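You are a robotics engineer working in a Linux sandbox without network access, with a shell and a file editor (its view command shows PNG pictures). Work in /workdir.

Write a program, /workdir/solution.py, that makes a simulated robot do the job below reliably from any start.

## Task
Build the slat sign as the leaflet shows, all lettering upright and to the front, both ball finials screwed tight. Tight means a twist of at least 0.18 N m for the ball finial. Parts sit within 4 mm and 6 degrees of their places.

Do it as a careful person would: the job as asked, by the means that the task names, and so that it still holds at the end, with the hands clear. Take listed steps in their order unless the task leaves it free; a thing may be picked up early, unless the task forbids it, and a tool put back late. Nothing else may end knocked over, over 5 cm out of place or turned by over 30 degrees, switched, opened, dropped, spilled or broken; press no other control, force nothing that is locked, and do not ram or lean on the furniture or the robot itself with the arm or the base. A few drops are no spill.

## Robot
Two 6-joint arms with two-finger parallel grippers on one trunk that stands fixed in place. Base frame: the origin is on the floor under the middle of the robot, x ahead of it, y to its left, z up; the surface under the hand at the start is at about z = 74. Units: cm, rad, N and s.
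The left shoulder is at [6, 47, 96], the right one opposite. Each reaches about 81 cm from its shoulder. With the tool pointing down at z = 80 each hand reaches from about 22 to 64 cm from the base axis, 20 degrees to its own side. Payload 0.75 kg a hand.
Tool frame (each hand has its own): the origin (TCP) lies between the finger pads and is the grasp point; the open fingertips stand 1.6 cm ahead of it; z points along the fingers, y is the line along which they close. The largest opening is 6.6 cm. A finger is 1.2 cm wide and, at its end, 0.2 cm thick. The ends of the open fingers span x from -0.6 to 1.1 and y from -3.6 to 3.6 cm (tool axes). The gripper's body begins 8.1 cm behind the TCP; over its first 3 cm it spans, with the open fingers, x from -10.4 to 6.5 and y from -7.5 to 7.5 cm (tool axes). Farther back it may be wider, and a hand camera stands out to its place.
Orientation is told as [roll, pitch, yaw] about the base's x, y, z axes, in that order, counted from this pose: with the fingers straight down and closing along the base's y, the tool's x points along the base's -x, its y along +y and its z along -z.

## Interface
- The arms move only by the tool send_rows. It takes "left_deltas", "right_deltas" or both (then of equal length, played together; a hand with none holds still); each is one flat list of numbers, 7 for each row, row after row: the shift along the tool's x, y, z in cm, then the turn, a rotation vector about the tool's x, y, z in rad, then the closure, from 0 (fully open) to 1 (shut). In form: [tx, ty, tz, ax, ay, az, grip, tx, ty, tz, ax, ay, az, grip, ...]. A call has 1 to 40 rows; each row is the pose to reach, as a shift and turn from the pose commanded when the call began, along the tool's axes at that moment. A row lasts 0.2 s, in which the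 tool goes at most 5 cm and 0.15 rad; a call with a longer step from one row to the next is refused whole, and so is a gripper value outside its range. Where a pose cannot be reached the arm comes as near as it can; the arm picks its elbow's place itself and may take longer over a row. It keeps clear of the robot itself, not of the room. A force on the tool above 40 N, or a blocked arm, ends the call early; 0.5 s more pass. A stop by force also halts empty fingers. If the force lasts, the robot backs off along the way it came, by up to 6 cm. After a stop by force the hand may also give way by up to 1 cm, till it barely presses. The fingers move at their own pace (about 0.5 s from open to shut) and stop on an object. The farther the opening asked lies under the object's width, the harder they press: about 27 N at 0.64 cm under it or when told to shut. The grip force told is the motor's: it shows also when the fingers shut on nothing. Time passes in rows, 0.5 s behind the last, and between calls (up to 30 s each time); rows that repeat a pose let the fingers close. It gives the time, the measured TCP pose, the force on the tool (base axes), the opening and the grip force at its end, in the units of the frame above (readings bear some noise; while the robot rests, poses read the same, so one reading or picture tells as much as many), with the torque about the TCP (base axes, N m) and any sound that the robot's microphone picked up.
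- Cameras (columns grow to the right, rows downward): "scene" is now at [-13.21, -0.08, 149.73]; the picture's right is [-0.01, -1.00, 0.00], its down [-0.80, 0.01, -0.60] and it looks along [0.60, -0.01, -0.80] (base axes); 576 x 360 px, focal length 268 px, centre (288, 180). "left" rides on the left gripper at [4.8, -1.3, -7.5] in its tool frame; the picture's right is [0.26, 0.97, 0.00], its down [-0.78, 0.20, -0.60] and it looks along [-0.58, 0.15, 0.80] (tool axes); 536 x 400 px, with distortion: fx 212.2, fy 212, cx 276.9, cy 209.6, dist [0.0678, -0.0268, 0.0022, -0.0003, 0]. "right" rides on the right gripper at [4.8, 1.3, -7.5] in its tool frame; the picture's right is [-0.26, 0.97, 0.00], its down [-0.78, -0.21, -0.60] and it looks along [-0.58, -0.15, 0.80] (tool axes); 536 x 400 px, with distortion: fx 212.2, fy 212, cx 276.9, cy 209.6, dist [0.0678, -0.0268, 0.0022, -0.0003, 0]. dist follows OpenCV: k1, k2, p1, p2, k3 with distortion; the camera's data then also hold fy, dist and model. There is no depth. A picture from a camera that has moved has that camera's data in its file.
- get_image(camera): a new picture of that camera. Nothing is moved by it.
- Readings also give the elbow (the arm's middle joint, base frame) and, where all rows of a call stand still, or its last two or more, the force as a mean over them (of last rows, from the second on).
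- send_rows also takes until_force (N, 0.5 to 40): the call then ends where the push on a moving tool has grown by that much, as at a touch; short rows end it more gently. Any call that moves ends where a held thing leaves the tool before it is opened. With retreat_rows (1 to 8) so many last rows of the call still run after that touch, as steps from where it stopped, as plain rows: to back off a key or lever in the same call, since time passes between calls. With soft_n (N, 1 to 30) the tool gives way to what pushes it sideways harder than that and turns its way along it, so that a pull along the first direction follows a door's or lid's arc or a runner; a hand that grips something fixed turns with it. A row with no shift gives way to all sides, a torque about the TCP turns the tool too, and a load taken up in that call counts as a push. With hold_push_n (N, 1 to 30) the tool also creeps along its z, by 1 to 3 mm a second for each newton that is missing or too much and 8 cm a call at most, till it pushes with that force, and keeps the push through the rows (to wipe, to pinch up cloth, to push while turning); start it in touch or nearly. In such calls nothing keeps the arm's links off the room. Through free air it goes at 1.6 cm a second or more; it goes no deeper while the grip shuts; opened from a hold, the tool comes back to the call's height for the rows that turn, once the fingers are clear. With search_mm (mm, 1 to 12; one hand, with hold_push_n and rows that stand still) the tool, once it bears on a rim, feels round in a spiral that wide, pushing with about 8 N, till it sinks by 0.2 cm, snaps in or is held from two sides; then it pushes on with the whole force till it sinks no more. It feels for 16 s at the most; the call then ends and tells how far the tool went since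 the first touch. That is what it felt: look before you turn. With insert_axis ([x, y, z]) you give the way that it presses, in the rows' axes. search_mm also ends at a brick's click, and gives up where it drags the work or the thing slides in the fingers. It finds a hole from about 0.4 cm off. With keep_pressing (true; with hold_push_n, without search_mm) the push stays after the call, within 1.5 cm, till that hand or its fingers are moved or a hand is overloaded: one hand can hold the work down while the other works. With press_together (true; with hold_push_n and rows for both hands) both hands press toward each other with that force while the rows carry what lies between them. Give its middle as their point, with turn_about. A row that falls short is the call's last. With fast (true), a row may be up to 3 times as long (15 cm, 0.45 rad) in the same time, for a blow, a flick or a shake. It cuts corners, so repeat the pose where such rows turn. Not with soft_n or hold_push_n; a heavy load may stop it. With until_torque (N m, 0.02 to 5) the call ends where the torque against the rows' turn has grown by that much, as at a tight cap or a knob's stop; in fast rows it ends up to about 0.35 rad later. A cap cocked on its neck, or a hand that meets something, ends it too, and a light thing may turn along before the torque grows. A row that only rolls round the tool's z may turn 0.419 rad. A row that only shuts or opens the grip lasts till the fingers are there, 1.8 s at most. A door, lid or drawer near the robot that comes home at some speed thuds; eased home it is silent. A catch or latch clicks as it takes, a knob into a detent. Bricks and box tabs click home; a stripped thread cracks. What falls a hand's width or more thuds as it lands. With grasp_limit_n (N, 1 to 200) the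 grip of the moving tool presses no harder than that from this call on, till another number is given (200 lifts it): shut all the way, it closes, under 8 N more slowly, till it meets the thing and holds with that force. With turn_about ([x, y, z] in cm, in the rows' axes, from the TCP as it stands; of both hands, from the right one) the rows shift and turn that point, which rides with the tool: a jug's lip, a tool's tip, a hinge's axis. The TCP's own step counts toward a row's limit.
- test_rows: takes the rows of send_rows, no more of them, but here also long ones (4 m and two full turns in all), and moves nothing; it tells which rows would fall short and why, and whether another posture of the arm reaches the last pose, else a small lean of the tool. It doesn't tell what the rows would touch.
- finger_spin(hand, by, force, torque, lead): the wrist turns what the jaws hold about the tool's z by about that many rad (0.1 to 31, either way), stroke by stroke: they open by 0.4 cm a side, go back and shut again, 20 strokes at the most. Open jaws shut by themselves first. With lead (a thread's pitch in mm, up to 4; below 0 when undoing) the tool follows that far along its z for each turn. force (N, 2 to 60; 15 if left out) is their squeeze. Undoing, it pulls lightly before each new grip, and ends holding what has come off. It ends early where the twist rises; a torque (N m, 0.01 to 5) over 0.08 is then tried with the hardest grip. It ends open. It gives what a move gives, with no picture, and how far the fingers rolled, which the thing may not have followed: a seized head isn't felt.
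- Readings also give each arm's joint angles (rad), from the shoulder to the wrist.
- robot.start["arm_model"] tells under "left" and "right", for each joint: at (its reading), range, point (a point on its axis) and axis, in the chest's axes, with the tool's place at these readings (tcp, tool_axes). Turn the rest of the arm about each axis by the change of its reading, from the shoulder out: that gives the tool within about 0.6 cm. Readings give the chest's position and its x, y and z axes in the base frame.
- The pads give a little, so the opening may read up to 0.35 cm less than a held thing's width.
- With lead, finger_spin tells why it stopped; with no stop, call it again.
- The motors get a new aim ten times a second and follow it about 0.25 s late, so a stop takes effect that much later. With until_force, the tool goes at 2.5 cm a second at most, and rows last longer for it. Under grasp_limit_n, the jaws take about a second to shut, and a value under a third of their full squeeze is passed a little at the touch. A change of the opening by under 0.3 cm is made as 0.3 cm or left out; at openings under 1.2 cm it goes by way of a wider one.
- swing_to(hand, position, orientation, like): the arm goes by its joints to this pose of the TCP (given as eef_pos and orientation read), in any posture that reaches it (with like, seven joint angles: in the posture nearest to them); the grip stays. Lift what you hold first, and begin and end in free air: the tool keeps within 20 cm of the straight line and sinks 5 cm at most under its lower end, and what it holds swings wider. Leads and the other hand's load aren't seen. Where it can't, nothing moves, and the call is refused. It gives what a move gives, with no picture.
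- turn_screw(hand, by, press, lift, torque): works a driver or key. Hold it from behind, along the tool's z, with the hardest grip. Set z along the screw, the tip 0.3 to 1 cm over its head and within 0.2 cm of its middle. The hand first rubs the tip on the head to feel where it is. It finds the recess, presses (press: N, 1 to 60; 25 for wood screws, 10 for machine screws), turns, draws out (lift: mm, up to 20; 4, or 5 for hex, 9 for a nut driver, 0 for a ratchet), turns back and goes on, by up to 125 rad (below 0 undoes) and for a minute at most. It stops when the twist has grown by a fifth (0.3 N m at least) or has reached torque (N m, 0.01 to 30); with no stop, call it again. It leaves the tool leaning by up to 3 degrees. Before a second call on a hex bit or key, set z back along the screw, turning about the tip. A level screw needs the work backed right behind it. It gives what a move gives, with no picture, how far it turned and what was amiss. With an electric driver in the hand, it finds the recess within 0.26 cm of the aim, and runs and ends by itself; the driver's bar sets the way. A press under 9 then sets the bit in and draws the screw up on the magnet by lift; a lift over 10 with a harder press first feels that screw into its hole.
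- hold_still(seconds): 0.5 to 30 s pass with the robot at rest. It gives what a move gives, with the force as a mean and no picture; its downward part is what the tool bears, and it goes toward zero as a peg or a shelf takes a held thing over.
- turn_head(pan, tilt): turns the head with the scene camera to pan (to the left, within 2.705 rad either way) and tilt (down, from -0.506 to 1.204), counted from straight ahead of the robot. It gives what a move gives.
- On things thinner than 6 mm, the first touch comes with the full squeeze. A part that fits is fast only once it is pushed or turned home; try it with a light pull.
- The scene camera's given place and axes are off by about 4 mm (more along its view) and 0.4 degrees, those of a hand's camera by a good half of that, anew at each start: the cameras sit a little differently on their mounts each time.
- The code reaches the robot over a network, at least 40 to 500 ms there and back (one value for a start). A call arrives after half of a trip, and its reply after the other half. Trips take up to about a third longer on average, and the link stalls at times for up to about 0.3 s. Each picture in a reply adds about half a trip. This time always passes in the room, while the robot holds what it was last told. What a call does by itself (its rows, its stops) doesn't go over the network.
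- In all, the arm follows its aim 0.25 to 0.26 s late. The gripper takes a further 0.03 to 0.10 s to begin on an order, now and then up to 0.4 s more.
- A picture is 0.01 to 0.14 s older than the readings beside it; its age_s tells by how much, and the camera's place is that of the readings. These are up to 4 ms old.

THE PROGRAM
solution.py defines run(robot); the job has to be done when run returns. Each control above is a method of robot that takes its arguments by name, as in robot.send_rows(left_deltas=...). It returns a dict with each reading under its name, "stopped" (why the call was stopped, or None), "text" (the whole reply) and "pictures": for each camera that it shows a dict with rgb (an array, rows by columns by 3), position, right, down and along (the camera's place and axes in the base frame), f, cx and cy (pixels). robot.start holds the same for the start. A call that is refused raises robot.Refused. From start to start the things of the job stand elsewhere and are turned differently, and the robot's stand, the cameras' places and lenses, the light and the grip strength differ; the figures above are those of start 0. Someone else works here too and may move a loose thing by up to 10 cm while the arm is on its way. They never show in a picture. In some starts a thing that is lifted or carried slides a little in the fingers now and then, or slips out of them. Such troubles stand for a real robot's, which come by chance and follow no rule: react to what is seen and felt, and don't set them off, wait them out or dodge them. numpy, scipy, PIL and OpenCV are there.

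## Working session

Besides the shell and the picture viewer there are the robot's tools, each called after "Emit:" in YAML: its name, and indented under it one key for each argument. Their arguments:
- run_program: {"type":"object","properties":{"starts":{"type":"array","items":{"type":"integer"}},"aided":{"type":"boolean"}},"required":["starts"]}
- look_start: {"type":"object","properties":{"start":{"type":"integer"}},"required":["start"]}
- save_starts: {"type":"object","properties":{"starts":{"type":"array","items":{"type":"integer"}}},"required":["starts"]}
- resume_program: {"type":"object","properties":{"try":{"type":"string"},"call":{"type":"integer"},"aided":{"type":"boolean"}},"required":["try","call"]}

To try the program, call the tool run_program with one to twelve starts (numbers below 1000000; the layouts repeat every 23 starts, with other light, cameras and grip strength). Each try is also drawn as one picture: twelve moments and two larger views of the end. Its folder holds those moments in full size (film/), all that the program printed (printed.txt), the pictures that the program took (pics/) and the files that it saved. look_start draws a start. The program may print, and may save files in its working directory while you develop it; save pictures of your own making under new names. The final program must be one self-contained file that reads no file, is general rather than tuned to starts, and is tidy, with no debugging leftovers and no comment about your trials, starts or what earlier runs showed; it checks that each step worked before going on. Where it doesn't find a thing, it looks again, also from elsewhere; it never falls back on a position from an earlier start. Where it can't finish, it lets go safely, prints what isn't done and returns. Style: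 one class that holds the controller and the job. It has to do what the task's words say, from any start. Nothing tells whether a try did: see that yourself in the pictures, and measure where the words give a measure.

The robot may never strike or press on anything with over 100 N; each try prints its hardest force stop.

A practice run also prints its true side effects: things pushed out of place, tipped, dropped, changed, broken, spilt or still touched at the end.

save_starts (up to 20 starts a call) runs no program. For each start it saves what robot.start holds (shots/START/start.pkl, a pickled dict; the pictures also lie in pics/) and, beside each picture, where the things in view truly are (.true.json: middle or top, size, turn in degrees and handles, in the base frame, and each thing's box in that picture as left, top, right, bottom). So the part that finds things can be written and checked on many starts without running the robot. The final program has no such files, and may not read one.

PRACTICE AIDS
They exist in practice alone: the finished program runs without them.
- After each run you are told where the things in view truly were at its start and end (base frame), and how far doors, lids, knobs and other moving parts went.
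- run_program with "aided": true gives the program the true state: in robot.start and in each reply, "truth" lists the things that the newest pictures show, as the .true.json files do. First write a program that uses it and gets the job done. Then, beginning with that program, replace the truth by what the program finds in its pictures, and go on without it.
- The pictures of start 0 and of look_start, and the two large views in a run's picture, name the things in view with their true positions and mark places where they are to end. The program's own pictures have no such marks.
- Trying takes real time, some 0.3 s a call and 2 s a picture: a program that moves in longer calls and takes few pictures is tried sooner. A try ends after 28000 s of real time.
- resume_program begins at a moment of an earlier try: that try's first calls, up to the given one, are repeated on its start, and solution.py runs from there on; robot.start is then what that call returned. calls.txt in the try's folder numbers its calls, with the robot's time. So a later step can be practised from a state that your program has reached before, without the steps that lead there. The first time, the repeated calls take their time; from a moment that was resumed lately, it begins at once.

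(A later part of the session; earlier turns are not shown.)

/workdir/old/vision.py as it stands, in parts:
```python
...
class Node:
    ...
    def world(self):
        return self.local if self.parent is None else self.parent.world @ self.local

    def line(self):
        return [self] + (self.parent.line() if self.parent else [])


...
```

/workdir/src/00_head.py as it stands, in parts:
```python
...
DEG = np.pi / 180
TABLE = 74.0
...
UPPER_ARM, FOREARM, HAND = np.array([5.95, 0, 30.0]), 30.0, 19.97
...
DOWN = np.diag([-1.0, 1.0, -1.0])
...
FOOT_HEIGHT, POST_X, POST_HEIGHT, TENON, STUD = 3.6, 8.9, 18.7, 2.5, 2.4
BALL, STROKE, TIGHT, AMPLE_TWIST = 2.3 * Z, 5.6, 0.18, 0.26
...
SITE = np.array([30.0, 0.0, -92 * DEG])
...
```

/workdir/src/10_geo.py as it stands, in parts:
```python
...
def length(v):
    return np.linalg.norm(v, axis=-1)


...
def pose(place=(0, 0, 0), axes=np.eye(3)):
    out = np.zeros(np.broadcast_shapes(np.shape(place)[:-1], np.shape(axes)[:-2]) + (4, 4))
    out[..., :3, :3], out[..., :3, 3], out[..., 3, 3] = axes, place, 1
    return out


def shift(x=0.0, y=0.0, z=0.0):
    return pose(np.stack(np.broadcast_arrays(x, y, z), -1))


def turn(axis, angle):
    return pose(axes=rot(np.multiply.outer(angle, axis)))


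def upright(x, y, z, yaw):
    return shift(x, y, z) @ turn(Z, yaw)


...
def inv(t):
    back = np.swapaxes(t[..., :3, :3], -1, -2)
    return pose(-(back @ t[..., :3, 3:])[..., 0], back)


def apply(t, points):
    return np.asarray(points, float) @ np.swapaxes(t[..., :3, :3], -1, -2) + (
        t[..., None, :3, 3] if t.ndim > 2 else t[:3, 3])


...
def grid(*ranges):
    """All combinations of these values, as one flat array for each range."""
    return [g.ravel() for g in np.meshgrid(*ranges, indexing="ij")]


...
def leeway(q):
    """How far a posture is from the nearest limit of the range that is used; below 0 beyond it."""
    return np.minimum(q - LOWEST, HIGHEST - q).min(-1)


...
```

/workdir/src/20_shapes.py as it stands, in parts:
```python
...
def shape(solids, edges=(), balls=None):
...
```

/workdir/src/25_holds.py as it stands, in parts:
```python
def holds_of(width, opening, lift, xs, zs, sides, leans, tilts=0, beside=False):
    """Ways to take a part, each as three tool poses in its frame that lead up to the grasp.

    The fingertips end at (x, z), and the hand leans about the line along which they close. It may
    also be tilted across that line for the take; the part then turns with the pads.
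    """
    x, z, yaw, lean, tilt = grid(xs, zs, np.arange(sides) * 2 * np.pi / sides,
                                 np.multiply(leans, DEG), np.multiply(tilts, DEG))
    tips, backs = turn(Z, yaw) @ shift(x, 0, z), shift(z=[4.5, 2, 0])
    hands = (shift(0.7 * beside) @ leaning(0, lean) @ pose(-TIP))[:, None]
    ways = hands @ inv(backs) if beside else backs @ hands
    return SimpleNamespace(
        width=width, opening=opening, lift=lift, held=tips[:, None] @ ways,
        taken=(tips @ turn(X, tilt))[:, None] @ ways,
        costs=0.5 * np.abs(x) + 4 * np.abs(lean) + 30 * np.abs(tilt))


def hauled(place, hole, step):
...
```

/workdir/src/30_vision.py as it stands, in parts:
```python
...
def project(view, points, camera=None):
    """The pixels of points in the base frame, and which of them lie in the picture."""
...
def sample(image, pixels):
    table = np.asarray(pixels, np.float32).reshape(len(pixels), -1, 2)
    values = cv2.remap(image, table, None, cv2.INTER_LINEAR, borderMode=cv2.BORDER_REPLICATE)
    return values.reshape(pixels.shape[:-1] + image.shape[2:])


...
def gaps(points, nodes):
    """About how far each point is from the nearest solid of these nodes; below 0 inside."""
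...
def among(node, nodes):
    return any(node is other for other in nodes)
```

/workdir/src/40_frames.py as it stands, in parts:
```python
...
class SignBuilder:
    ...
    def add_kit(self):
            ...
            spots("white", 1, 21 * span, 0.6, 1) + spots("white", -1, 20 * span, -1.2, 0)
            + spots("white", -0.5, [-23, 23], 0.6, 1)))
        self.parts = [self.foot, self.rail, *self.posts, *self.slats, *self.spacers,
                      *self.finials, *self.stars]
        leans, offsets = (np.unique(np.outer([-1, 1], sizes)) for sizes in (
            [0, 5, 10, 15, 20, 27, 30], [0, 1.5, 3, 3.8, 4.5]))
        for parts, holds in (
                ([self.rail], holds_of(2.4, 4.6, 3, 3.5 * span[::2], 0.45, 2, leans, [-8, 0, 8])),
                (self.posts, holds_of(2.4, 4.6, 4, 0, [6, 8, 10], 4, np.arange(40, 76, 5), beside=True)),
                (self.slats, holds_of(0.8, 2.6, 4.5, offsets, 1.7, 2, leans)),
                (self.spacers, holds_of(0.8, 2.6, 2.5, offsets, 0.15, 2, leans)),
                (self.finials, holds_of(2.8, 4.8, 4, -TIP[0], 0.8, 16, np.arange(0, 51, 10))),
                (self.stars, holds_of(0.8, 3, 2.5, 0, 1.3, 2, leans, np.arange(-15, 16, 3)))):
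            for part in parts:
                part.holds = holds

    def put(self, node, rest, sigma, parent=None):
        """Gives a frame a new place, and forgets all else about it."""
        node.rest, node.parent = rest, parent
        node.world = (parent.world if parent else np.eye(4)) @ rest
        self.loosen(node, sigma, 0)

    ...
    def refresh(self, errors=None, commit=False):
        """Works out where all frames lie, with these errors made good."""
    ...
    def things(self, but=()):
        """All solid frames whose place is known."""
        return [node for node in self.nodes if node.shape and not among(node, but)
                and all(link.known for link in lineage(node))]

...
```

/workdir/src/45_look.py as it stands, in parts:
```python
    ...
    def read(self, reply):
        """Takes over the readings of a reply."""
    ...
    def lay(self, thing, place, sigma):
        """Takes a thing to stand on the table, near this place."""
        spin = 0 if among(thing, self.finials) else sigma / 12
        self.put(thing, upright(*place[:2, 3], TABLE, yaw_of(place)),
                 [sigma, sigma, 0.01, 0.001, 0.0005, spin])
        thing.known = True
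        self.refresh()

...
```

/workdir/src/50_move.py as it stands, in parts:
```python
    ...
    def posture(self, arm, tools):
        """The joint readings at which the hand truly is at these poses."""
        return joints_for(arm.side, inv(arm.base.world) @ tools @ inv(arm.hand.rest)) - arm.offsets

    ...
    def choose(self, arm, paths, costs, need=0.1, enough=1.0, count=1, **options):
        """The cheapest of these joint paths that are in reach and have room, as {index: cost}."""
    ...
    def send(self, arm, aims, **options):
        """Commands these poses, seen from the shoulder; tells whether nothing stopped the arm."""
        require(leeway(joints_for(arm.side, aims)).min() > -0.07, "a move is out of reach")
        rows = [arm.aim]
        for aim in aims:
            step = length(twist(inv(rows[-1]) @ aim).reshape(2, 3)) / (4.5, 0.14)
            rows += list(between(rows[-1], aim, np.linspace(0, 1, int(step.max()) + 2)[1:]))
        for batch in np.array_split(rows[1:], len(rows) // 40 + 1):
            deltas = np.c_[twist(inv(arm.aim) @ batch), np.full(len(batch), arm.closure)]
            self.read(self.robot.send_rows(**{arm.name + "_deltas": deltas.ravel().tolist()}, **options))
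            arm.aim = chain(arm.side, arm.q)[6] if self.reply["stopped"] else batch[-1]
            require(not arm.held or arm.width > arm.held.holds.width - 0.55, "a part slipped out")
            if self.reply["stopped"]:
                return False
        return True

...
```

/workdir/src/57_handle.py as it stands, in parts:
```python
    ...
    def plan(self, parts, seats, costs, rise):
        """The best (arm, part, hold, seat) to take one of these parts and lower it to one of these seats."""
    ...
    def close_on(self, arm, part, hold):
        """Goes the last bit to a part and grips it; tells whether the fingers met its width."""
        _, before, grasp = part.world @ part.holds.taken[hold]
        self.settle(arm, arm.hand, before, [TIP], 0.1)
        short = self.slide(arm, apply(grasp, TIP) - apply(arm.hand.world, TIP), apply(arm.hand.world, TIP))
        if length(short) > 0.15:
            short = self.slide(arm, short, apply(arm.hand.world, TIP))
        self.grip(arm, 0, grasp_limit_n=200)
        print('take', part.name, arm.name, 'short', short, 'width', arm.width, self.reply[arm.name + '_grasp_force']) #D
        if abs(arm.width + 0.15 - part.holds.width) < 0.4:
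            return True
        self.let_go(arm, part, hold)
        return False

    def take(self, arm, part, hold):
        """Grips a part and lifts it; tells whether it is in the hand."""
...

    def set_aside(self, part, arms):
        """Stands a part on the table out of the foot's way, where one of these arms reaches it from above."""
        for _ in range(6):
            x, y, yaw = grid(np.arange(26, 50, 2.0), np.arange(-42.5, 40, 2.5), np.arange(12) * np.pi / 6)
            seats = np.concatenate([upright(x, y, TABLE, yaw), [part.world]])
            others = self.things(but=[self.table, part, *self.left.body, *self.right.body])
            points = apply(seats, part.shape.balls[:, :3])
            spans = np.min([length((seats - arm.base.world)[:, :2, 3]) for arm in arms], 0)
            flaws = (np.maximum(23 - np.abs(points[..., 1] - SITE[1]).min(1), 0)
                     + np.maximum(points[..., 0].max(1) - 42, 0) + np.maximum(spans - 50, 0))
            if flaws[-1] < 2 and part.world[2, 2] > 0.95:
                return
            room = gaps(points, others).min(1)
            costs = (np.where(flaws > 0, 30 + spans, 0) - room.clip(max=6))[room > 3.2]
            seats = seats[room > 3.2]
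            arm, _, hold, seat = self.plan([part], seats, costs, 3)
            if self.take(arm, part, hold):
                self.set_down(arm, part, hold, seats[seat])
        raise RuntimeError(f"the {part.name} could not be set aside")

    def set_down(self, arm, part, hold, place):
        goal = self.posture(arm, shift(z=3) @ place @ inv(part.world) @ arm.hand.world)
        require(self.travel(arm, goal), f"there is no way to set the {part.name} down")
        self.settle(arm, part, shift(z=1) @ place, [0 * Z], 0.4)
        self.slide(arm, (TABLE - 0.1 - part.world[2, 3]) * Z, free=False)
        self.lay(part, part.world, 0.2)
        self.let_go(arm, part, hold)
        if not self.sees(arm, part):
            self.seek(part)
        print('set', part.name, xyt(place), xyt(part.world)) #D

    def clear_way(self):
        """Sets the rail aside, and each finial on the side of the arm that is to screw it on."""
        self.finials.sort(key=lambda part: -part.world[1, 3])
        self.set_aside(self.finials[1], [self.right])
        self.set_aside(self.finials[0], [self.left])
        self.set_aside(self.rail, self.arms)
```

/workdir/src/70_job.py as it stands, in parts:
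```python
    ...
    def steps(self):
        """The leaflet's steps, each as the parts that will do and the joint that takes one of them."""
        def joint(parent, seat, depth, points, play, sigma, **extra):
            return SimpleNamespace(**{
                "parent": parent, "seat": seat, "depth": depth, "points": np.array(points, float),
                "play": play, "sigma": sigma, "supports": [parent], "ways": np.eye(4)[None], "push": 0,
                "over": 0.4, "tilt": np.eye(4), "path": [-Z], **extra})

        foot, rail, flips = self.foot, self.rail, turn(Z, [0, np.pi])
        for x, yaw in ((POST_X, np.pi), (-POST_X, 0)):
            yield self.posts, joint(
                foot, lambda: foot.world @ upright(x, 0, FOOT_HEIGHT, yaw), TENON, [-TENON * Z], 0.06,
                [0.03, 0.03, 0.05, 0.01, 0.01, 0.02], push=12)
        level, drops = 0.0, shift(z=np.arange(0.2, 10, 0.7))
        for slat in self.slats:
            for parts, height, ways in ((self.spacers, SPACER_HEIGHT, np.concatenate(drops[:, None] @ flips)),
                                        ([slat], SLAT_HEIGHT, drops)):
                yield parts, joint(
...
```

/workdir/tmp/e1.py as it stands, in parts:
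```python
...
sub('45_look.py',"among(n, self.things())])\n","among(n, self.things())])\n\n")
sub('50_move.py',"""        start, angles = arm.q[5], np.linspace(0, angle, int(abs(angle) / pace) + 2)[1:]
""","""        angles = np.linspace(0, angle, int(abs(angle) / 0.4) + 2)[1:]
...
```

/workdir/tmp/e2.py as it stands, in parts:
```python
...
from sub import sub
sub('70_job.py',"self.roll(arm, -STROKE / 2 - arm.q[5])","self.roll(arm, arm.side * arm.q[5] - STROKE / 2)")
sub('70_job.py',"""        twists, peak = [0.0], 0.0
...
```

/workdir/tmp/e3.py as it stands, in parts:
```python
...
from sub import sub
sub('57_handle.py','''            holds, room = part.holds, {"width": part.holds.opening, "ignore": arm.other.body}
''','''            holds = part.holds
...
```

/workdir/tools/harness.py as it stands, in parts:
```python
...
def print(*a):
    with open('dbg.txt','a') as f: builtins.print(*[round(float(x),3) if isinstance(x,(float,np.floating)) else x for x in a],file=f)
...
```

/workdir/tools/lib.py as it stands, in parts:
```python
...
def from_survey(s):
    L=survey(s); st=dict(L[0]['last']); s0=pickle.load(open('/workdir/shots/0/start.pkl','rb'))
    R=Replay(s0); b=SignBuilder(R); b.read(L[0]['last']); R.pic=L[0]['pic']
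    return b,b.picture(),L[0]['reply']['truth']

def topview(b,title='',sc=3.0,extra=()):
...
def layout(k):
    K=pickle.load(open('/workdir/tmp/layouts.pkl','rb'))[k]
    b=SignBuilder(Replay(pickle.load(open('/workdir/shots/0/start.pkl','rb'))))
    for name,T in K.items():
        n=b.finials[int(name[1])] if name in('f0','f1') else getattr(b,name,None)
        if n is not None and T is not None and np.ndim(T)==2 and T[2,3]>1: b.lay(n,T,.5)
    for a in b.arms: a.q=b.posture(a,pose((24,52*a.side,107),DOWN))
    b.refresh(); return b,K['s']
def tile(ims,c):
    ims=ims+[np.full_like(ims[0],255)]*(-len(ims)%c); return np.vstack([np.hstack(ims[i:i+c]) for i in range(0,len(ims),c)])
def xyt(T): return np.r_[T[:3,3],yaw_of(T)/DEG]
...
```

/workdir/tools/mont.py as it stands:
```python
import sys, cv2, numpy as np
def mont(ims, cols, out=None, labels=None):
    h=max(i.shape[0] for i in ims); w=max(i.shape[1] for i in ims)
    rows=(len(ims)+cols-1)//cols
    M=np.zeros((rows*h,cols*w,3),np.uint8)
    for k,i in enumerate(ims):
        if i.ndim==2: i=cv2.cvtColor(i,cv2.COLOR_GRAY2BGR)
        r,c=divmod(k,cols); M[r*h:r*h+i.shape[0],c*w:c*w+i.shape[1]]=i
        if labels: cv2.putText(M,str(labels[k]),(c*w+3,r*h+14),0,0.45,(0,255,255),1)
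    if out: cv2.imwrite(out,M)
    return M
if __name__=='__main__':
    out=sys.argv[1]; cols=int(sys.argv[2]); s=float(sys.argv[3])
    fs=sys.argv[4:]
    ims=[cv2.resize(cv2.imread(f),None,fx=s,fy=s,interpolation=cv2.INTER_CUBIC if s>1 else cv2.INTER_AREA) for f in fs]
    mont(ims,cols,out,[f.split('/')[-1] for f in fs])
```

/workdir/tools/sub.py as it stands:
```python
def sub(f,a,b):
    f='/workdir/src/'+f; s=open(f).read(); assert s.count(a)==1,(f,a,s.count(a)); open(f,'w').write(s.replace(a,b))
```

View /workdir/tmp/a.png

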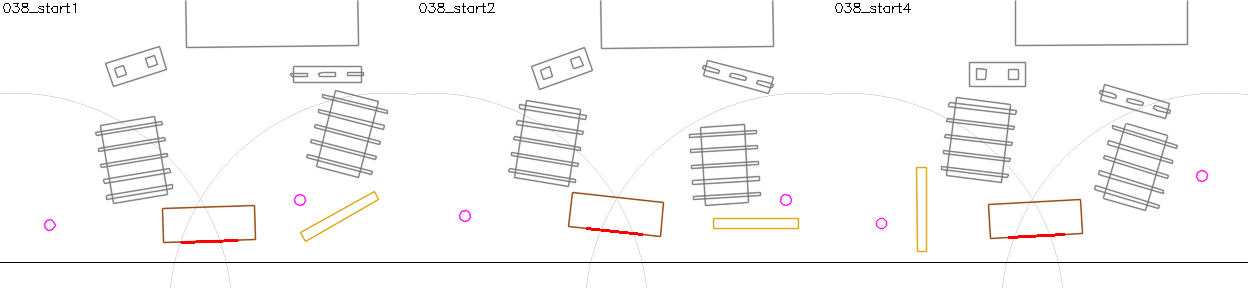

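```bash
cd /workdir && cat > tmp/p2.py <<'EOF'
exec(open('/workdir/tools/lib.py').read())
# reach deficiency (cm) of the wrist for the best hold of each side
for k in range(23):
    b,s=layout(k); arm=b.left; sh=arm.base.world[:3,3]
    ps=sorted(b.posts,key=lambda p:length(p.world[:3,3]-sh)); out=[]
    for zs,leans,sides in (([6,8,10],np.arange(40,76,5),4),([6,8,10,13,16],np.arange(40,91,5),4),([6,8,10],np.arange(40,76,5),8)):
        h=holds_of(2.4,4.6,4,0,zs,sides,leans,beside=True)
        ways=ps[1].world@np.concatenate([h.taken, shift(z=h.lift) @ h.taken[:, 2:]], 1)
        w=length((ways@shift(z=-HAND))[...,:3,3]-sh).max(1).reshape(len(zs),sides,-1).min((0,2))
        out.append((60.44-w)[[2,3] if sides==4 else [5]])
    print(k,s,xyt(ps[0].world),xyt(ps[1].world),round(length((ps[1].world[:3,3]-sh)[:2]),1),*out)
EOF
python tmp/p2.py; python - <<'EOF'
import cv2,glob
fs=sorted(glob.glob('/workdir/runs/038_start3/v03*.jpg')+glob.glob('/workdir/runs/038_start3/v01*.jpg')); print([f[-8:] for f in fs])
EOF
grep -n "near post\|held\|take post" runs/038_start3/dbg.txt | head -12
```

```text
0 24 [ 66.38  20.61  77.2  -71.52] [ 68.92  13.02  77.2  108.48] 71.5 [1.87 0.76] [2.32 1.16] [8.91]
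1 25 [ 65.59  18.11  77.2  -70.72] [ 68.23  10.56  77.2  109.28] 72.1 [ 2.07 -0.69] [ 2.57 -0.33] [8.22]
2 26 [64.8  23.46 77.2  69.29] [  67.63   30.94   77.2  -110.71] 63.7 [ -3.96 -19.38] [ -3.96 -19.38] [-14.6]
3 27 [ 65.15  12.98  77.2  -89.49] [65.22  4.98 77.2  90.51] 72.6 [-2.62  2.8 ] [-2.32  3.36] [7.46]
4 28 [74.33 22.54 77.2  69.53] [  77.12   30.03   77.2  -110.47] 73.1 [-12.82 -28.75] [-12.82 -28.75] [-23.7]
5 29 [ 65.54  15.54  77.2  -74.21] [ 67.72   7.84  77.2  105.79] 73.1 [ 0.71 -1.19] [ 1.19 -0.8 ] [7.29]
6 30 [ 67.31  17.72  77.2  -58.62] [ 71.48  10.89  77.2  121.38] 74.8 [ 2.16 -6.75] [ 2.79 -6.53] [4.7]
7 31 [ 66.21  16.21  77.2  -85.67] [66.82  8.23 77.2  94.33] 72.1 [-1.83  3.03] [-1.51  3.57] [8.03]
8 32 [72.47 14.47 77.2  66.66] [  75.64   21.81   77.2  -113.34] 74.1 [-14.71 -29.76] [-14.71 -29.76] [-25.28]
9 33 [ 69.06  21.57  77.2  -77.53] [ 70.79  13.76  77.2  102.47] 72.8 [-1.6   1.59] [-1.25  2.1 ] [7.49]
10 34 [ 65.25  18.48  77.2  -66.45] [ 68.44  11.15  77.2  113.55] 72.0 [ 3.21 -1.79] [ 3.75 -1.49] [8.13]
11 35 [68.08 23.06 77.2  56.75] [  72.47   29.75   77.2  -123.25] 68.7 [ -4.7  -23.73] [ -4.68 -23.73] [-16.93]
12 36 [  71.14   19.25   77.2  -112.52] [68.08 11.86 77.2  67.48] 71.3 [-11.1    8.88] [-11.1    9.69] [3.48]
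13 37 [ 66.19  26.46  77.2  -53.57] [ 70.94  20.03  77.2  126.43] 70.3 [ 6.25 -2.02] [ 6.86 -1.8 ] [9.28]
14 38 [  69.24   19.86   77.2  -107.4 ] [66.84 12.22 77.2  72.6 ] 70.1 [-8.27  9.69] [-8.27 10.48] [6.09]
15 39 [ 69.36  19.26  77.2  -61.78] [ 73.14  12.21  77.2  118.22] 75.6 [ 0.23 -6.01] [ 0.81 -5.72] [4.35]
16 40 [  69.3    21.85   77.2  -101.96] [67.65 14.02 77.2  78.04] 69.9 [-6.76  9.41] [-6.76 10.17] [7.14]
17 41 [ 70.9   24.46  77.2  -82.69] [71.91 16.52 77.2  97.31] 72.6 [-3.87  3.73] [-3.62  4.33] [7.12]
18 42 [ 72.33  19.61  77.2  -90.22] [72.29 11.61 77.2  89.78] 75.1 [-7.74  2.2 ] [-7.55  2.85] [4.08]
19 43 [ 70.44  22.84  77.2  -58.73] [ 74.59  16.01  77.2  121.27] 75.3 [ 0.57 -5.66] [ 1.15 -5.37] [4.7]
20 44 [ 67.95  31.33  77.2  -69.09] [ 70.8   23.85  77.2  110.91] 68.8 [2.56 5.23] [2.91 5.71] [11.52]
21 45 [ 72.78  26.82  77.2  -85.25] [73.44 18.85 77.2  94.75] 73.1 [-5.9   4.33] [-5.73  4.99] [6.07]
22 46 [ 66.48  19.86  77.2  -78.01] [ 68.14  12.04  77.2  101.99] 71.3 [0.41 2.59] [0.78 3.07] [9.07]
['0101.jpg', '0103.jpg', '0110.jpg', '0112.jpg', '0117.jpg', '0119.jpg', '0121.jpg', '0123.jpg', '0125.jpg', '0127.jpg', '0134.jpg', '0136.jpg', '0148.jpg', '0150.jpg', '0153.jpg', '0162.jpg', '0164.jpg', '0171.jpg', '0175.jpg', '0177.jpg', '0183.jpg', '0185.jpg', '0189.jpg', '0193.jpg', '0195.jpg', '0304.jpg', '0308.jpg', '0310.jpg', '0317.jpg', '0319.jpg', '0323.jpg', '0327.jpg', '0332.jpg', '0340.jpg', '0344.jpg', '0346.jpg', '0353.jpg', '0355.jpg', '0359.jpg', '0367.jpg', '0372.jpg', '0380.jpg', '0384.jpg', '0386.jpg', '0392.jpg', '0394.jpg', '0398.jpg']
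5:# 32 held 2.5 [0.25 0.   1.6  0.   0.   0.  ] (4, array([0.42]), array([62]))
10:# 53 held 2.61 [ 0.39 -0.02  1.49  0.    0.01  0.  ] (2, array([0.82]), array([37]))
15:# 74 held 2.34 [ 0.11  0.    1.52 -0.01 -0.01  0.01] (3, array([0.73]), array([124]))
45:# 134 near post 11 (2, array([0.95, 0.82]), array([255,  88]))
46:# 136 near post 4.5 (1, array([0.94, 0.88]), array([254,  94]))
47:take post left short [0.1  0.11 0.06] width 2.3 28.4
48:# 148 held 2.3 [ 0.29  0.01  1.57 -0.01 -0.    0.  ] (1, array([0.92]), array([72]))
63:# 175 near post 11 (1, array([0.75]), array([107]))
64:# 177 near post 4.5 (1, array([0.87]), array([106]))
65:take post left short [-0.08 -0.21 -0.04] width 2.3 28.8
66:# 183 held 2.3 [ 0.26 -0.02  1.59  0.02 -0.01 -0.  ] (1, array([0.91]), array([83]))
84:# 216 held 0.7 [ 0.24 -0.01  1.58  0.01 -0.    0.  ] (1, array([0.84]), array([45]))
```

```bash
cd /workdir && cat > tmp/e4.py <<'EOF'
import sys; sys.path.insert(0,'/workdir/tools')
from sub import sub
sub('25_holds.py','''    ways = hands @ inv(backs) if beside else backs @ hands
    return SimpleNamespace(
        width=width, opening=opening, lift=lift, held=tips[:, None] @ ways,
        taken=(tips @ turn(X, tilt))[:, None] @ ways,
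        costs=0.5 * np.abs(x) + 4 * np.abs(lean) + 30 * np.abs(tilt))
''','''    ways = hands @ inv(backs) if beside else backs @ hands
    corners = beside * np.abs(np.sin(2 * yaw))
    return SimpleNamespace(
        widths=width * (1 + 0.41 * corners), opening=opening, lift=lift, held=tips[:, None] @ ways,
        taken=(tips @ turn(X, tilt))[:, None] @ ways,
        costs=0.5 * np.abs(x) + 4 * np.abs(lean) + 30 * np.abs(tilt) + corners * (18 - 10 * lean))
''')
sub('25_holds.py','''also be tilted across that line for the take; the part then turns with the pads.
''','''also be tilted across that line for the take; the part then turns with the pads. From beside,
    a square part can be held by two corners, too.
''')
sub('40_frames.py',"holds_of(2.4, 4.6, 4, 0, [6, 8, 10], 4, np.arange(40, 76, 5), beside=True)","holds_of(2.4, 5.4, 4, 0, [6, 8, 10, 12], 8, range(40, 91, 5), beside=True)")
sub('57_handle.py',"part.holds.width) < 0.4","part.holds.widths[hold]) < 0.4")
sub('50_move.py',"arm.held.holds.width - 0.55","arm.held.holds.widths.min() - 0.55")
sub('70_job.py',"((POST_X, np.pi), (-POST_X, 0))","((-POST_X, 0), (POST_X, np.pi))")
EOF
python tmp/e4.py; cat > tmp/p3.py <<'EOF'
exec(open('/workdir/tools/lib.py').read())
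import builtins
ks=range(int(sys.argv[1]),23,2); N=int(sys.argv[2]); only=eval(sys.argv[3]) if len(sys.argv)>3 else range(18)
def print(*a): pass
for k in ks:
  for rep in range(N):
    rng=np.random.default_rng(k*100+rep)
    b,s=layout(k)
    for a in b.arms:
        a.offsets=rng.normal(size=6)*np.array([1,.7,.8,3,1.2,3])*DEG; a.base.rest=a.base.rest@pose(rng.normal(size=3)*.4)
        b.refresh(); a.q=b.posture(a,pose((24,52*a.side,107),DOWN))
    b.refresh(); out=[]
    b.stars[:]=b.stars[::-1]; b.slats[:]=[b.slats[i] for i in (3,0,4,1,2)]
    b.take=lambda arm,part,hold: True
    b.set_down=lambda arm,part,hold,place: b.lay(part,place,.1)
    try: b.clear_way()
    except RuntimeError as e: out.append('CLEAR:'+str(e))
    site=SITE+rng.uniform(-1,1,3)*(2.7,2.2,6*DEG); b.lay(b.foot,upright(*site[:2],TABLE,site[2]),.1)
    for i,(parts,joint) in enumerate(b.steps()):
        parts=[p for p in parts if not among(p,b.built)]; drops=joint.ways[:,2,3]; part=parts[0]; kk=0
        if i in only:
          try:
            arm,part,hold,kk=b.plan(parts,joint.seat()@joint.ways,3*drops,joint.depth+joint.over+2-drops)
            tag=f'{arm.name[0]}{b.cost:.0f}'
            if i<2: tag+=f'(z{[6,8,10,12][hold//88]} s{hold//11%8} l{40+5*(hold%11)})'
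            out.append(tag)
          except RuntimeError: out.append('FAIL')
        b.put(part,inv(joint.parent.world)@joint.seat()@pose(axes=joint.ways[kk,:3,:3]),0.01,joint.parent); b.built.append(part); b.refresh()
        if among(part,b.finials) and i in only:
            arm = min(b.arms, key=lambda arm: length((arm.base.world - part.world)[:3, 3]))
            goal = b.posture(arm, part.world @ pose(BALL + 4 * Z, DOWN)); q=arm.q; arm.q=np.r_[goal[:5], arm.side * STROKE / 2]; b.refresh()
            far,=(p for p in b.posts if p is not part.parent); h=far.holds
            best=b.choose(arm.other,b.posture(arm.other,far.world@h.held),h.costs,width=h.opening)
            out.append(f'[lw{leeway(np.r_[goal[:5],0]):.2f} '+(''.join(f'z{[6,8,10,12][i//88]} s{i//11%8} l{40+5*(i%11)} {c:.0f}' for i,c in best.items()) or 'FAIL')+']'); arm.q=q; b.refresh()
    builtins.print(k,s,(site*(1,1,1/DEG)).round(),*out,flush=True)
EOF
(OMP_NUM_THREADS=1 python tmp/p3.py 0 3 "[0,1]" > tmp/o0.txt 2>&1 & OMP_NUM_THREADS=1 python tmp/p3.py 1 3 "[0,1]" > tmp/o1.txt 2>&1; wait); sort -n tmp/o0.txt tmp/o1.txt | sed 's/  */ /g'
```

```text
0 24 [ 28. -1. -89.] l3(z10 s2 l40) l13(z8 s5 l45)
0 24 [ 29. -0. -98.] l3(z10 s0 l40) l13(z12 s5 l45)
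0 24 [ 29. -1. -94.] l3(z10 s2 l40) l13(z12 s5 l45)
1 25 [ 30. 1. -87.] l3(z10 s0 l40) l13(z12 s5 l50)
1 25 [ 31. -0. -86.] l3(z10 s0 l40) l13(z12 s5 l50)
1 25 [ 31. -1. -92.] l3(z10 s0 l40) l13(z12 s5 l50)
2 26 [ 29. -0. -88.] CLEAR:the cross rail could not be set aside l3(z10 s2 l40) l3(z12 s6 l40)
2 26 [ 30. 1. -98.] l3(z10 s2 l40) l3(z10 s6 l40)
2 26 [ 32. 1. -97.] l3(z10 s2 l40) l3(z10 s6 l40)
3 27 [ 28. -1. -93.] l3(z10 s2 l40) l9(z12 s6 l65)
3 27 [ 30. 1. -90.] l3(z10 s2 l40) l10(z12 s6 l65)
3 27 [ 32. 1. -93.] l3(z10 s2 l40) l11(z12 s6 l60)
4 28 [ 28. 0. -90.] l3(z10 s6 l45) l22(z12 s3 l70)
4 28 [ 31. 1. -89.] l3(z12 s2 l50) l3(z10 s6 l50)
4 28 [ 32. -2. -87.] l3(z10 s2 l50) l10(z10 s6 l50)
5 29 [ 29. 0. -94.] l3(z12 s2 l45) l15(z12 s5 l50)
5 29 [ 31. -2. -88.] l3(z10 s2 l40) l13(z12 s5 l50)
5 29 [ 32. 2. -95.] l3(z10 s2 l40) l14(z12 s5 l45)
6 30 [ 30. 1. -90.] l3(z12 s0 l40) l12(z12 s5 l60)
6 30 [ 30. -1. -92.] l3(z10 s0 l40) l13(z12 s5 l60)
6 30 [ 31. 2. -86.] l3(z12 s0 l40) l11(z12 s5 l75)
7 31 [ 27. -1. -95.] CLEAR:no hand can take the cross rail to its place l3(z12 s2 l40) l9(z12 s6 l65)
7 31 [ 28. -0. -93.] CLEAR:no hand can take the cross rail to its place l3(z12 s2 l40) l9(z12 s6 l70)
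7 31 [ 28. -2. -92.] CLEAR:no hand can take the cross rail to its place l3(z12 s2 l40) l7(z12 s6 l65)
8 32 [ 29. 1. -88.] l4(z12 s2 l50) l3(z12 s6 l50)
8 32 [ 30. -2. -96.] l5(z12 s2 l55) l6(z12 s6 l55)
8 32 [ 31. -1. -93.] CLEAR:the cross rail could not be set aside l4(z12 s2 l50) l4(z12 s6 l50)
9 33 [ 28. 1. -90.] l3(z12 s2 l40) l13(z12 s5 l50)
9 33 [ 29. 1. -94.] l3(z10 s2 l40) l14(z12 s6 l70)
9 33 [ 30. 2. -97.] l3(z10 s2 l40) l15(z12 s5 l45)
10 34 [ 28. -1. -95.] l3(z10 s0 l40) l13(z12 s5 l50)
10 34 [ 28. -2. -95.] l3(z10 s0 l40) l13(z12 s5 l50)
10 34 [ 31. 2. -86.] l3(z10 s0 l40) l13(z12 s5 l50)
11 35 [ 30. -1. -97.] l3(z12 s2 l40) l3(z10 s6 l40)
11 35 [ 31. -2. -93.] l3(z12 s2 l40) l3(z10 s6 l45)
11 35 [ 32. -0. -97.] l3(z12 s2 l40) l3(z10 s6 l40)
12 36 [ 28. 0. -90.] l3(z10 s2 l40) l3(z12 s6 l40)
12 36 [ 29. 0. -88.] l3(z10 s2 l40) l3(z8 s6 l45)
12 36 [ 29. -2. -97.] l3(z10 s2 l40) l3(z10 s6 l40)
13 37 [ 28. -1. -95.] l3(z10 s0 l40) l3(z12 s4 l45)
13 37 [ 29. 1. -93.] l3(z10 s0 l40) l4(z12 s4 l45)
13 37 [ 30. 0. -94.] l3(z10 s0 l40) l3(z12 s4 l45)
14 38 [ 29. 2. -93.] l3(z10 s2 l40) l3(z12 s6 l40)
14 38 [ 30. 1. -87.] CLEAR:the cross rail could not be set aside l3(z12 s2 l40) l3(z10 s6 l40)
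14 38 [ 31. -1. -98.] l3(z10 s2 l40) l3(z12 s6 l40)
15 39 [ 28. -1. -88.] l3(z10 s0 l45) l13(z12 s5 l55)
15 39 [ 28. -1. -96.] l3(z12 s0 l50) l14(z12 s5 l60)
15 39 [ 33. 2. -92.] l3(z10 s0 l50) l19(z12 s5 l60)
16 40 [ 30. 2. -89.] CLEAR:the cross rail could not be set aside l3(z12 s2 l40) l3(z8 s6 l45)
16 40 [ 31. 2. -96.] l3(z12 s2 l40) l3(z10 s6 l40)
16 40 [ 32. 0. -95.] l3(z12 s2 l40) l3(z10 s6 l40)
17 41 [ 30. 1. -87.] l3(z10 s2 l40) l5(z12 s6 l65)
17 41 [ 31. 0. -98.] l3(z10 s2 l40) l5(z12 s6 l65)
17 41 [ 32. -1. -95.] l3(z10 s2 l40) l4(z12 s6 l60)
18 42 [ 30. 1. -92.] l4(z12 s2 l50) l14(z12 s5 l65)
18 42 [ 30. -0. -92.] l3(z10 s2 l50) l11(z12 s5 l70)
18 42 [ 31. -2. -94.] CLEAR:the cross rail could not be set aside l3(z10 s2 l50) l11(z12 s5 l70)
19 43 [ 28. -2. -98.] l3(z10 s0 l40) l14(z12 s5 l55)
19 43 [ 30. -2. -92.] CLEAR:the cross rail could not be set aside l3(z12 s0 l45) l13(z12 s5 l55)
19 43 [ 31. 0. -93.] l3(z12 s0 l45) l17(z12 s5 l55)
20 44 [ 28. 1. -92.] l3(z10 s0 l40) l3(z10 s6 l45)
20 44 [ 28. -2. -96.] l3(z10 s0 l40) l3(z12 s6 l50)
20 44 [ 32. 0. -93.] l3(z10 s2 l40) l4(z12 s6 l55)
21 45 [ 27. 1. -95.] l3(z10 s2 l40) l4(z12 s6 l60)
21 45 [ 28. 0. -90.] l3(z10 s2 l40) l4(z12 s6 l60)
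21 45 [ 28. -0. -86.] l3(z10 s2 l40) l5(z12 s6 l65)
22 46 [ 29. -1. -88.] l3(z10 s2 l40) l13(z12 s5 l50)
22 46 [ 29. -1. -93.] l3(z10 s2 l40) l8(z12 s6 l65)
22 46 [ 31. -1. -89.] CLEAR:the cross rail could not be set aside l3(z10 s2 l40) l13(z12 s5 l45)
```

```bash
cd /workdir
cat > tmp/p4.py <<'EOF'
exec(open('/workdir/tools/lib.py').read())
import builtins
def print(*a): pass
ims=[]
for k,rep in ((2,0),(7,0),(8,1),(14,0),(14,1),(14,2),(16,0),(16,1),(18,2),(19,1),(22,2),(22,1)):
    rng=np.random.default_rng(k*100+rep)
    b,s=layout(k)
    for a in b.arms:
        a.offsets=rng.normal(size=6)*np.array([1,.7,.8,3,1.2,3])*DEG; a.base.rest=a.base.rest@pose(rng.normal(size=3)*.4)
        b.refresh(); a.q=b.posture(a,pose((24,52*a.side,107),DOWN))
    b.refresh(); log=[xyt(b.rail.world).round()]
    b.take=lambda arm,part,hold: True
    def sd(arm,part,hold,place): b.lay(part,place,.1); log.append((part.name[0],arm.name[0],*xyt(place).round()[[0,1,3]].tolist(),round(float(b.cost))))
    b.set_down=sd
    try: b.clear_way()
    except RuntimeError as e: log.append(str(e))
    builtins.print(k,rep,*log); ims.append(topview(b,f'{k}'))
cv2.imwrite('tmp/a.png',tile(ims,4))
EOF
python tmp/p4.py
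```

```text
2 0 [ 32.   5.  74. -89.] ('f', 'r', 32.0, -42.0, -150.0, -4) ('f', 'l', 26.0, 25.0, -30.0, -6) ('c', 'r', 32.0, -35.0, 0.0, 0)
7 0 [0. 0. 0. 0.] ('f', 'l', 42.0, 28.0, 150.0, 15) no hand can take the cross rail to its place
8 1 [ 48.  -5.  74. -87.] ('f', 'r', 26.0, -28.0, 30.0, -6) ('f', 'l', 26.0, 30.0, 90.0, -4) ('c', 'l', 32.0, 38.0, -90.0, 6)
14 0 [34.  6. 74. -6.] ('f', 'r', 28.0, -28.0, 60.0, -6) ('f', 'l', 28.0, 25.0, 90.0, -2) ('c', 'r', 28.0, -40.0, 120.0, 6)
14 1 [34.  6. 74. -6.] ('f', 'r', 28.0, -25.0, 60.0, -6) ('f', 'l', 30.0, 35.0, 120.0, -2) ('c', 'r', 28.0, -40.0, 120.0, 5)
14 2 [34.  6. 74. -6.] ('f', 'r', 26.0, -28.0, -120.0, -6) ('f', 'l', 28.0, 25.0, 120.0, 0) ('c', 'l', 28.0, 12.0, -60.0, 69) ('c', 'l', 28.0, 12.0, -60.0, 69) ('c', 'l', 28.0, 12.0, -60.0, 69) ('c', 'l', 28.0, 12.0, -60.0, 69) ('c', 'l', 28.0, 12.0, -60.0, 69) ('c', 'l', 28.0, 12.0, -60.0, 69) the cross rail could not be set aside
16 0 [ 47.  -5.  74. -95.] ('f', 'r', 26.0, -25.0, 180.0, -6) ('f', 'l', 30.0, 35.0, 120.0, -4) ('c', 'r', 28.0, -40.0, -60.0, 0)
16 1 [ 47.  -5.  74. -95.] ('f', 'r', 26.0, -32.0, 180.0, -6) ('f', 'l', 32.0, 25.0, 150.0, -4) ('c', 'r', 28.0, -18.0, 60.0, 67) ('c', 'r', 28.0, -18.0, 60.0, 65) ('c', 'r', 28.0, -18.0, 60.0, 65) ('c', 'r', 28.0, -18.0, 60.0, 65) ('c', 'r', 28.0, -18.0, 60.0, 65) ('c', 'r', 28.0, -18.0, 60.0, 65) the cross rail could not be set aside
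18 2 [  35.  -19.   74. -170.] ('f', 'r', 28.0, -30.0, 150.0, -6) ('f', 'l', 26.0, 35.0, 90.0, -4) ('c', 'r', 32.0, -20.0, 30.0, 66) ('c', 'r', 32.0, -20.0, 30.0, 65) ('c', 'r', 32.0, -20.0, 30.0, 65) ('c', 'r', 32.0, -20.0, 30.0, 65) ('c', 'r', 32.0, -20.0, 30.0, 65) ('c', 'r', 32.0, -20.0, 30.0, 65) the cross rail could not be set aside
19 1 [  29.   -3.   74. -123.] ('f', 'r', 32.0, -40.0, 90.0, -6) ('f', 'l', 28.0, 35.0, -30.0, -5) ('c', 'l', 28.0, 22.0, -60.0, 61) ('c', 'l', 28.0, 22.0, -60.0, 61) ('c', 'l', 28.0, 22.0, -60.0, 61) ('c', 'l', 28.0, 22.0, -60.0, 61) ('c', 'l', 28.0, 22.0, -60.0, 61) ('c', 'l', 28.0, 22.0, -60.0, 61) the cross rail could not be set aside
22 2 [ 51.  -7.  74. -98.] ('f', 'r', 28.0, -38.0, 30.0, -6) ('f', 'l', 28.0, 28.0, 60.0, -4) ('c', 'r', 28.0, -25.0, 60.0, 64) ('c', 'r', 28.0, -25.0, 60.0, 60) ('c', 'r', 28.0, -25.0, 60.0, 60) ('c', 'r', 28.0, -25.0, 60.0, 60) ('c', 'r', 28.0, -25.0, 60.0, 60) ('c', 'r', 28.0, -25.0, 60.0, 60) the cross rail could not be set aside
22 1 [ 51.  -7.  74. -98.] ('f', 'r', 30.0, -25.0, -60.0, -6) ('f', 'l', 30.0, 30.0, 90.0, -4) ('c', 'r', 30.0, -40.0, 120.0, 0)
```

View /workdir/tmp/a.png

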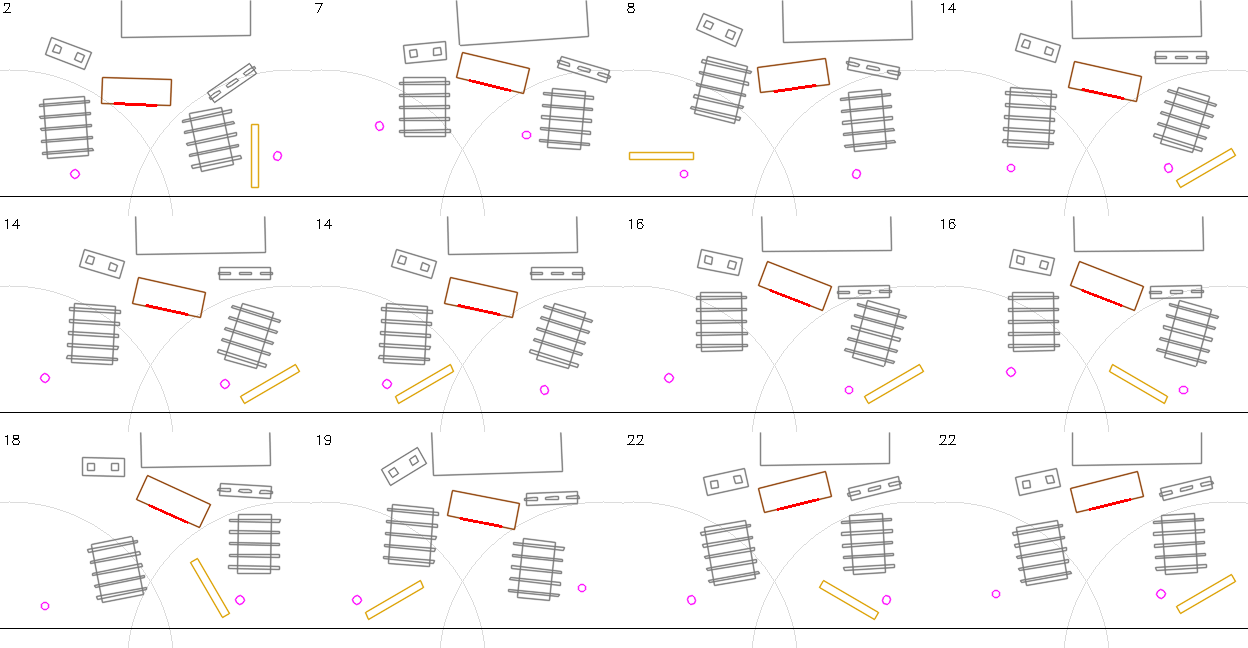

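```bash
cd /workdir && cat > tmp/e5.py <<'EOF'
import sys; sys.path.insert(0,'/workdir/tools')
from sub import sub
s=open('/workdir/src/57_handle.py').read()
a=s.index("    def set_aside("); b=s.index("    def set_down(")
s=s[:a]+'''    def set_aside(self, part, arms):
        """Stands a part on the table out of the foot's way, where one of these arms reaches it well.

        If no hand can take it all the way, it goes in stages.
        """
        x, y, yaw = grid(np.arange(24, 50, 2.0), np.arange(-42, 42, 2.0), np.arange(12) * np.pi / 6)
        for _ in range(6):
            seats = np.concatenate([upright(x, y, TABLE, yaw), [part.world]])
            others = self.things(but=[self.table, part, *self.left.body, *self.right.body])
            points = apply(seats, part.shape.balls[:, :3])
            spans = np.min([length((seats - arm.base.world)[:, :2, 3]) for arm in arms], 0)
            flaws = (np.maximum(22 - np.abs(points[..., 1] - SITE[1]).min(1), 0)
                     + np.maximum(points[..., 0].max(1) - 46, 0) + np.maximum(spans - 50, 0))
            room = gaps(points, others).min(1)
            better = (room > 3.2) & (flaws < flaws[-1] - 2)
            if not better.any():
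                return
            costs = 5 * flaws + 0.2 * spans * (flaws > 0) - room.clip(max=6)
            arm, _, hold, seat = self.plan([part], seats[better], costs[better], 3)
            if self.take(arm, part, hold):
                self.set_down(arm, part, hold, seats[better][seat])

'''+s[b:]
open('/workdir/src/57_handle.py','w').write(s)
sub('57_handle.py','''        self.set_aside(self.finials[1], [self.right])
        self.set_aside(self.finials[0], [self.left])
        self.set_aside(self.rail, self.arms)
''','''        self.set_aside(self.rail, self.arms)
        self.set_aside(self.finials[1], [self.right])
        self.set_aside(self.finials[0], [self.left])
''')
sub('25_holds.py',"corners * (18 - 10 * lean)","corners * (30 - 19 * lean)")
EOF
python tmp/e5.py; cat > tmp/p4.py <<'EOF'
exec(open('/workdir/tools/lib.py').read())
import builtins
def print(*a): pass
ims=[]
for k in range(int(sys.argv[1]),23,2):
  for rep in range(3):
    rng=np.random.default_rng(k*100+rep)
    b,s=layout(k)
    if not b.rail.known: continue
    for a in b.arms:
        a.offsets=rng.normal(size=6)*np.array([1,.7,.8,3,1.2,3])*DEG; a.base.rest=a.base.rest@pose(rng.normal(size=3)*.4)
        b.refresh(); a.q=b.posture(a,pose((24,52*a.side,107),DOWN))
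    b.refresh(); log=[]
    b.take=lambda arm,part,hold: True
    def sd(arm,part,hold,place): b.lay(part,place,.1); log.append(f"{part.name[0]}{arm.name[0]}{xyt(place).round()[[0,1,3]].astype(int).tolist()}c{b.cost:.0f}".replace(' ',''))
    b.set_down=sd
    try: b.clear_way()
    except RuntimeError as e: log.append(str(e))
    builtins.print(k,rep,*log,flush=True)
EOF
(OMP_NUM_THREADS=1 python tmp/p4.py 0 > tmp/o0.txt 2>&1 & OMP_NUM_THREADS=1 python tmp/p4.py 1 > tmp/o1.txt 2>&1; wait); sort -n tmp/o0.txt tmp/o1.txt
```

```text
0 0 cr[30,-38,60]c4 fr[30,-22,180]c-6 fl[26,30,120]c-4
0 1 cr[30,-34,60]c4 fr[26,-22,0]c-6 fl[26,34,120]c-4
0 2 cr[32,-34,-90]c4 fr[24,-28,120]c-5 fl[26,32,120]c-4
1 0 cr[36,-42,180]c-3 fr[26,-28,150]c-6 fl[28,38,60]c-5
1 1 cr[36,-42,0]c-3 fr[26,-30,90]c-6 fl[30,36,90]c-5
1 2 cr[36,-42,180]c-3 fr[26,-34,0]c-6 fl[32,26,-30]c-5
2 0 cr[34,-42,30]c-3 fr[26,-38,-90]c-4 fl[26,22,0]c-6
2 1 cr[36,-38,0]c-3 fr[24,-30,-120]c-4 fl[26,22,30]c-6
2 2 cr[34,-42,30]c-3 fr[26,-38,-90]c-4 fl[26,22,-90]c-6
3 0 cl[28,32,90]c-4 fr[36,-42,-90]c-6 fl[36,28,-90]c-5
3 1 cl[28,32,90]c-4 fr[38,-42,120]c-6 fl[36,28,-30]c-5
3 2 cl[28,32,90]c-3 fr[38,-42,-30]c-6 fl[36,28,90]c-4
4 0 cr[36,-32,150]c-4 fr[28,-40,180]c-4 fl[30,38,-120]c-6
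4 1 cr[32,-38,-60]c-4 fr[38,-32,90]c-4 fl[28,32,180]c-6
4 2 cr[32,-38,120]c-4 fr[44,-38,0]c-4 fl[28,24,-120]c-5
5 0 cr[30,-32,90]c-4 fr[42,-22,120]c-6 fl[46,28,120]c-2
5 1 cr[28,-34,-90]c-4 fr[36,-22,150]c-6 fl[26,30,120]c-3
5 2 cr[30,-32,-120]c-4 fr[44,-24,0]c-6 fl[28,32,90]c-3
6 0 cr[30,-34,-90]c-4 fr[38,-24,120]c-6 fl[32,26,90]c-2
6 1 cr[30,-36,90]c-4 fr[42,-22,90]c-6 fl[38,24,150]c-3
6 2 cr[30,-32,-90]c-4 fr[42,-22,-150]c-6 fl[28,24,90]c-2
8 0 cr[28,-38,90]c-1 fr[26,-22,90]c-5 fl[30,22,120]c-4
8 1 cr[28,-38,90]c-0 fr[26,-22,120]c-5 fl[28,32,90]c-4
8 2 cr[28,-38,90]c-0 fr[26,-22,-120]c-5 fl[34,24,-90]c-4
9 0 cr[30,-34,-60]c-4 fr[32,-22,150]c-6 fl[28,30,90]c-4
9 1 cr[32,-36,-60]c-4 fr[34,-24,-60]c-6 fl[32,28,120]c-4
9 2 cr[32,-34,90]c-4 fr[40,-22,120]c-6 fl[28,34,-60]c-5
10 0 cl[28,34,-90]c-3 fr[30,-24,-90]c-6 fl[40,28,90]c3
10 1 cr[28,-32,90]c-3 fr[36,-22,90]c-6 fl[26,26,120]c2
10 2 cl[28,32,-90]c-3 fr[32,-42,-120]c-6 fl[36,26,150]c3
11 0 cl[28,36,90]c0 fr[40,-42,-150]c-6 fl[34,22,120]c-4
11 1 cl[28,38,90]c1 fr[38,-40,150]c-6 fl[30,22,-30]c-4
11 2 cl[28,32,90]c1 fr[36,-34,120]c-6 fl[34,22,-60]c-3
12 0 cr[32,-32,90]c4 fr[40,-42,60]c-5 fl[30,26,-30]c-5
12 1 cr[30,-36,90]c4 fr[38,-42,-120]c-5 fl[30,24,120]c-5
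12 2 cr[28,-36,90]c2 fr[36,-24,-150]c-6 fl[28,24,90]c-5
13 0 cr[30,-32,-90]c2 fr[44,-38,-120]c-5 fl[30,22,-90]c-6
13 1 cr[30,-32,-90]c2 fr[42,-36,-150]c-5 fl[28,28,-90]c-6
13 2 cr[28,-36,-90]c2 fr[44,-36,-150]c-5 fl[30,28,30]c-6
14 0 cl[28,32,90]c-4 fr[28,-28,120]c-6 fl[24,18,90]c28
14 1 cl[28,34,-90]c-4 fr[28,-28,-30]c-6 fl[24,20,90]c17
14 2 cl[28,34,90]c-3 fr[28,-24,120]c-6 fl[24,20,120]c19
15 0 cr[30,-34,-60]c-4 fr[32,-22,30]c-6 fl[30,32,-30]c-4
15 1 cr[32,-32,-90]c-4 fr[24,-24,-150]c-5 fl[30,30,-90]c-4
15 2 cr[30,-36,-60]c-4 fr[34,-24,180]c-6 fl[36,22,150]c-4
16 0 cr[28,-36,90]c-0 fr[34,-22,-30]c-4 fl[28,22,60]c-4
16 1 cr[28,-36,90]c-0 fr[34,-22,180]c-4 fl[26,26,90]c-4
16 2 cr[28,-36,90]c-0 fr[34,-22,-150]c-4 fl[32,22,60]c-4
17 0 cr[30,-36,120]c-1 fr[46,-42,-150]c-6 fl[30,40,90]c-3
17 1 cr[32,-38,120]c-1 fr[46,-42,120]c-6 fl[30,34,120]c-4
17 2 cr[28,-38,90]c-1 fr[46,-42,0]c-6 fl[26,36,90]c-3
18 0 cr[30,-32,-90]c-4 fr[24,-26,180]c-5 fl[38,28,90]c-4
18 1 cr[30,-36,90]c-4 fr[24,-28,60]c-5 fl[42,28,60]c-4
18 2 cr[30,-32,-90]c-4 fr[24,-22,60]c-5 fl[32,26,60]c-4
19 0 cr[36,-42,180]c-4 fr[24,-22,150]c-4 fl[32,24,-90]c-5
19 1 cr[36,-42,180]c-4 fr[24,-22,-60]c-4 fl[34,28,-90]c-5
19 2 cr[36,-42,180]c-4 fr[24,-22,-90]c-4 fl[26,24,30]c-5
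20 0 cl[28,32,90]c-0 fr[28,-40,-150]c-5 fl[36,22,60]c-6
20 1 cl[28,36,90]c1 fr[42,-42,90]c-5 fl[36,22,0]c-6
20 2 cl[28,34,90]c0 fr[40,-42,-90]c-5 fl[36,22,90]c-6
21 0 cl[28,32,90]c-4 fr[30,-26,-30]c-5 fl[24,18,90]c24
21 1 cl[28,32,90]c-3 fr[28,-22,60]c-5 fl[24,18,60]c24
21 2 cl[28,32,90]c-3 fr[32,-26,-90]c-5 fl[24,18,0]c24
22 0 cr[28,-32,90]c-1 fr[34,-42,-90]c-4 fl[30,38,120]c-4
22 1 cr[28,-36,90]c-1 fr[34,-42,-60]c-4 fl[30,40,-30]c-4
22 2 cr[28,-32,90]c-0 fr[34,-42,90]c-4 fl[26,36,120]c-4
```

```bash
cd /workdir && cat > tmp/q3.py <<'EOF'
exec(open('/workdir/tools/lib.py').read())
ims=[]
for s in range(24,47):
    b,v,tr=from_survey(s)
    xs=np.arange(60,18,-.25); ys=np.arange(52,12,-.25)
    px,ok=project(v,np.stack(grid(xs,ys,TABLE+.5),1))
    im=sample(v.rgb,px.reshape(len(xs),len(ys),2))[:,:,::-1].astype(np.uint8).copy()
    for y in (22,30,34): cv2.line(im,(int((52-y)*4),0),(int((52-y)*4),200),(0,255,255) if y!=34 else (0,0,255),1)
    for x in (36,46): cv2.line(im,(0,int((60-x)*4)),(200,int((60-x)*4)),(0,0,255) if x==36 else (0,255,255),1)
    ims.append(im)
cv2.imwrite('tmp/a.png',tile(ims,8))
EOF
python tmp/q3.py
```

```text
(no output)
```

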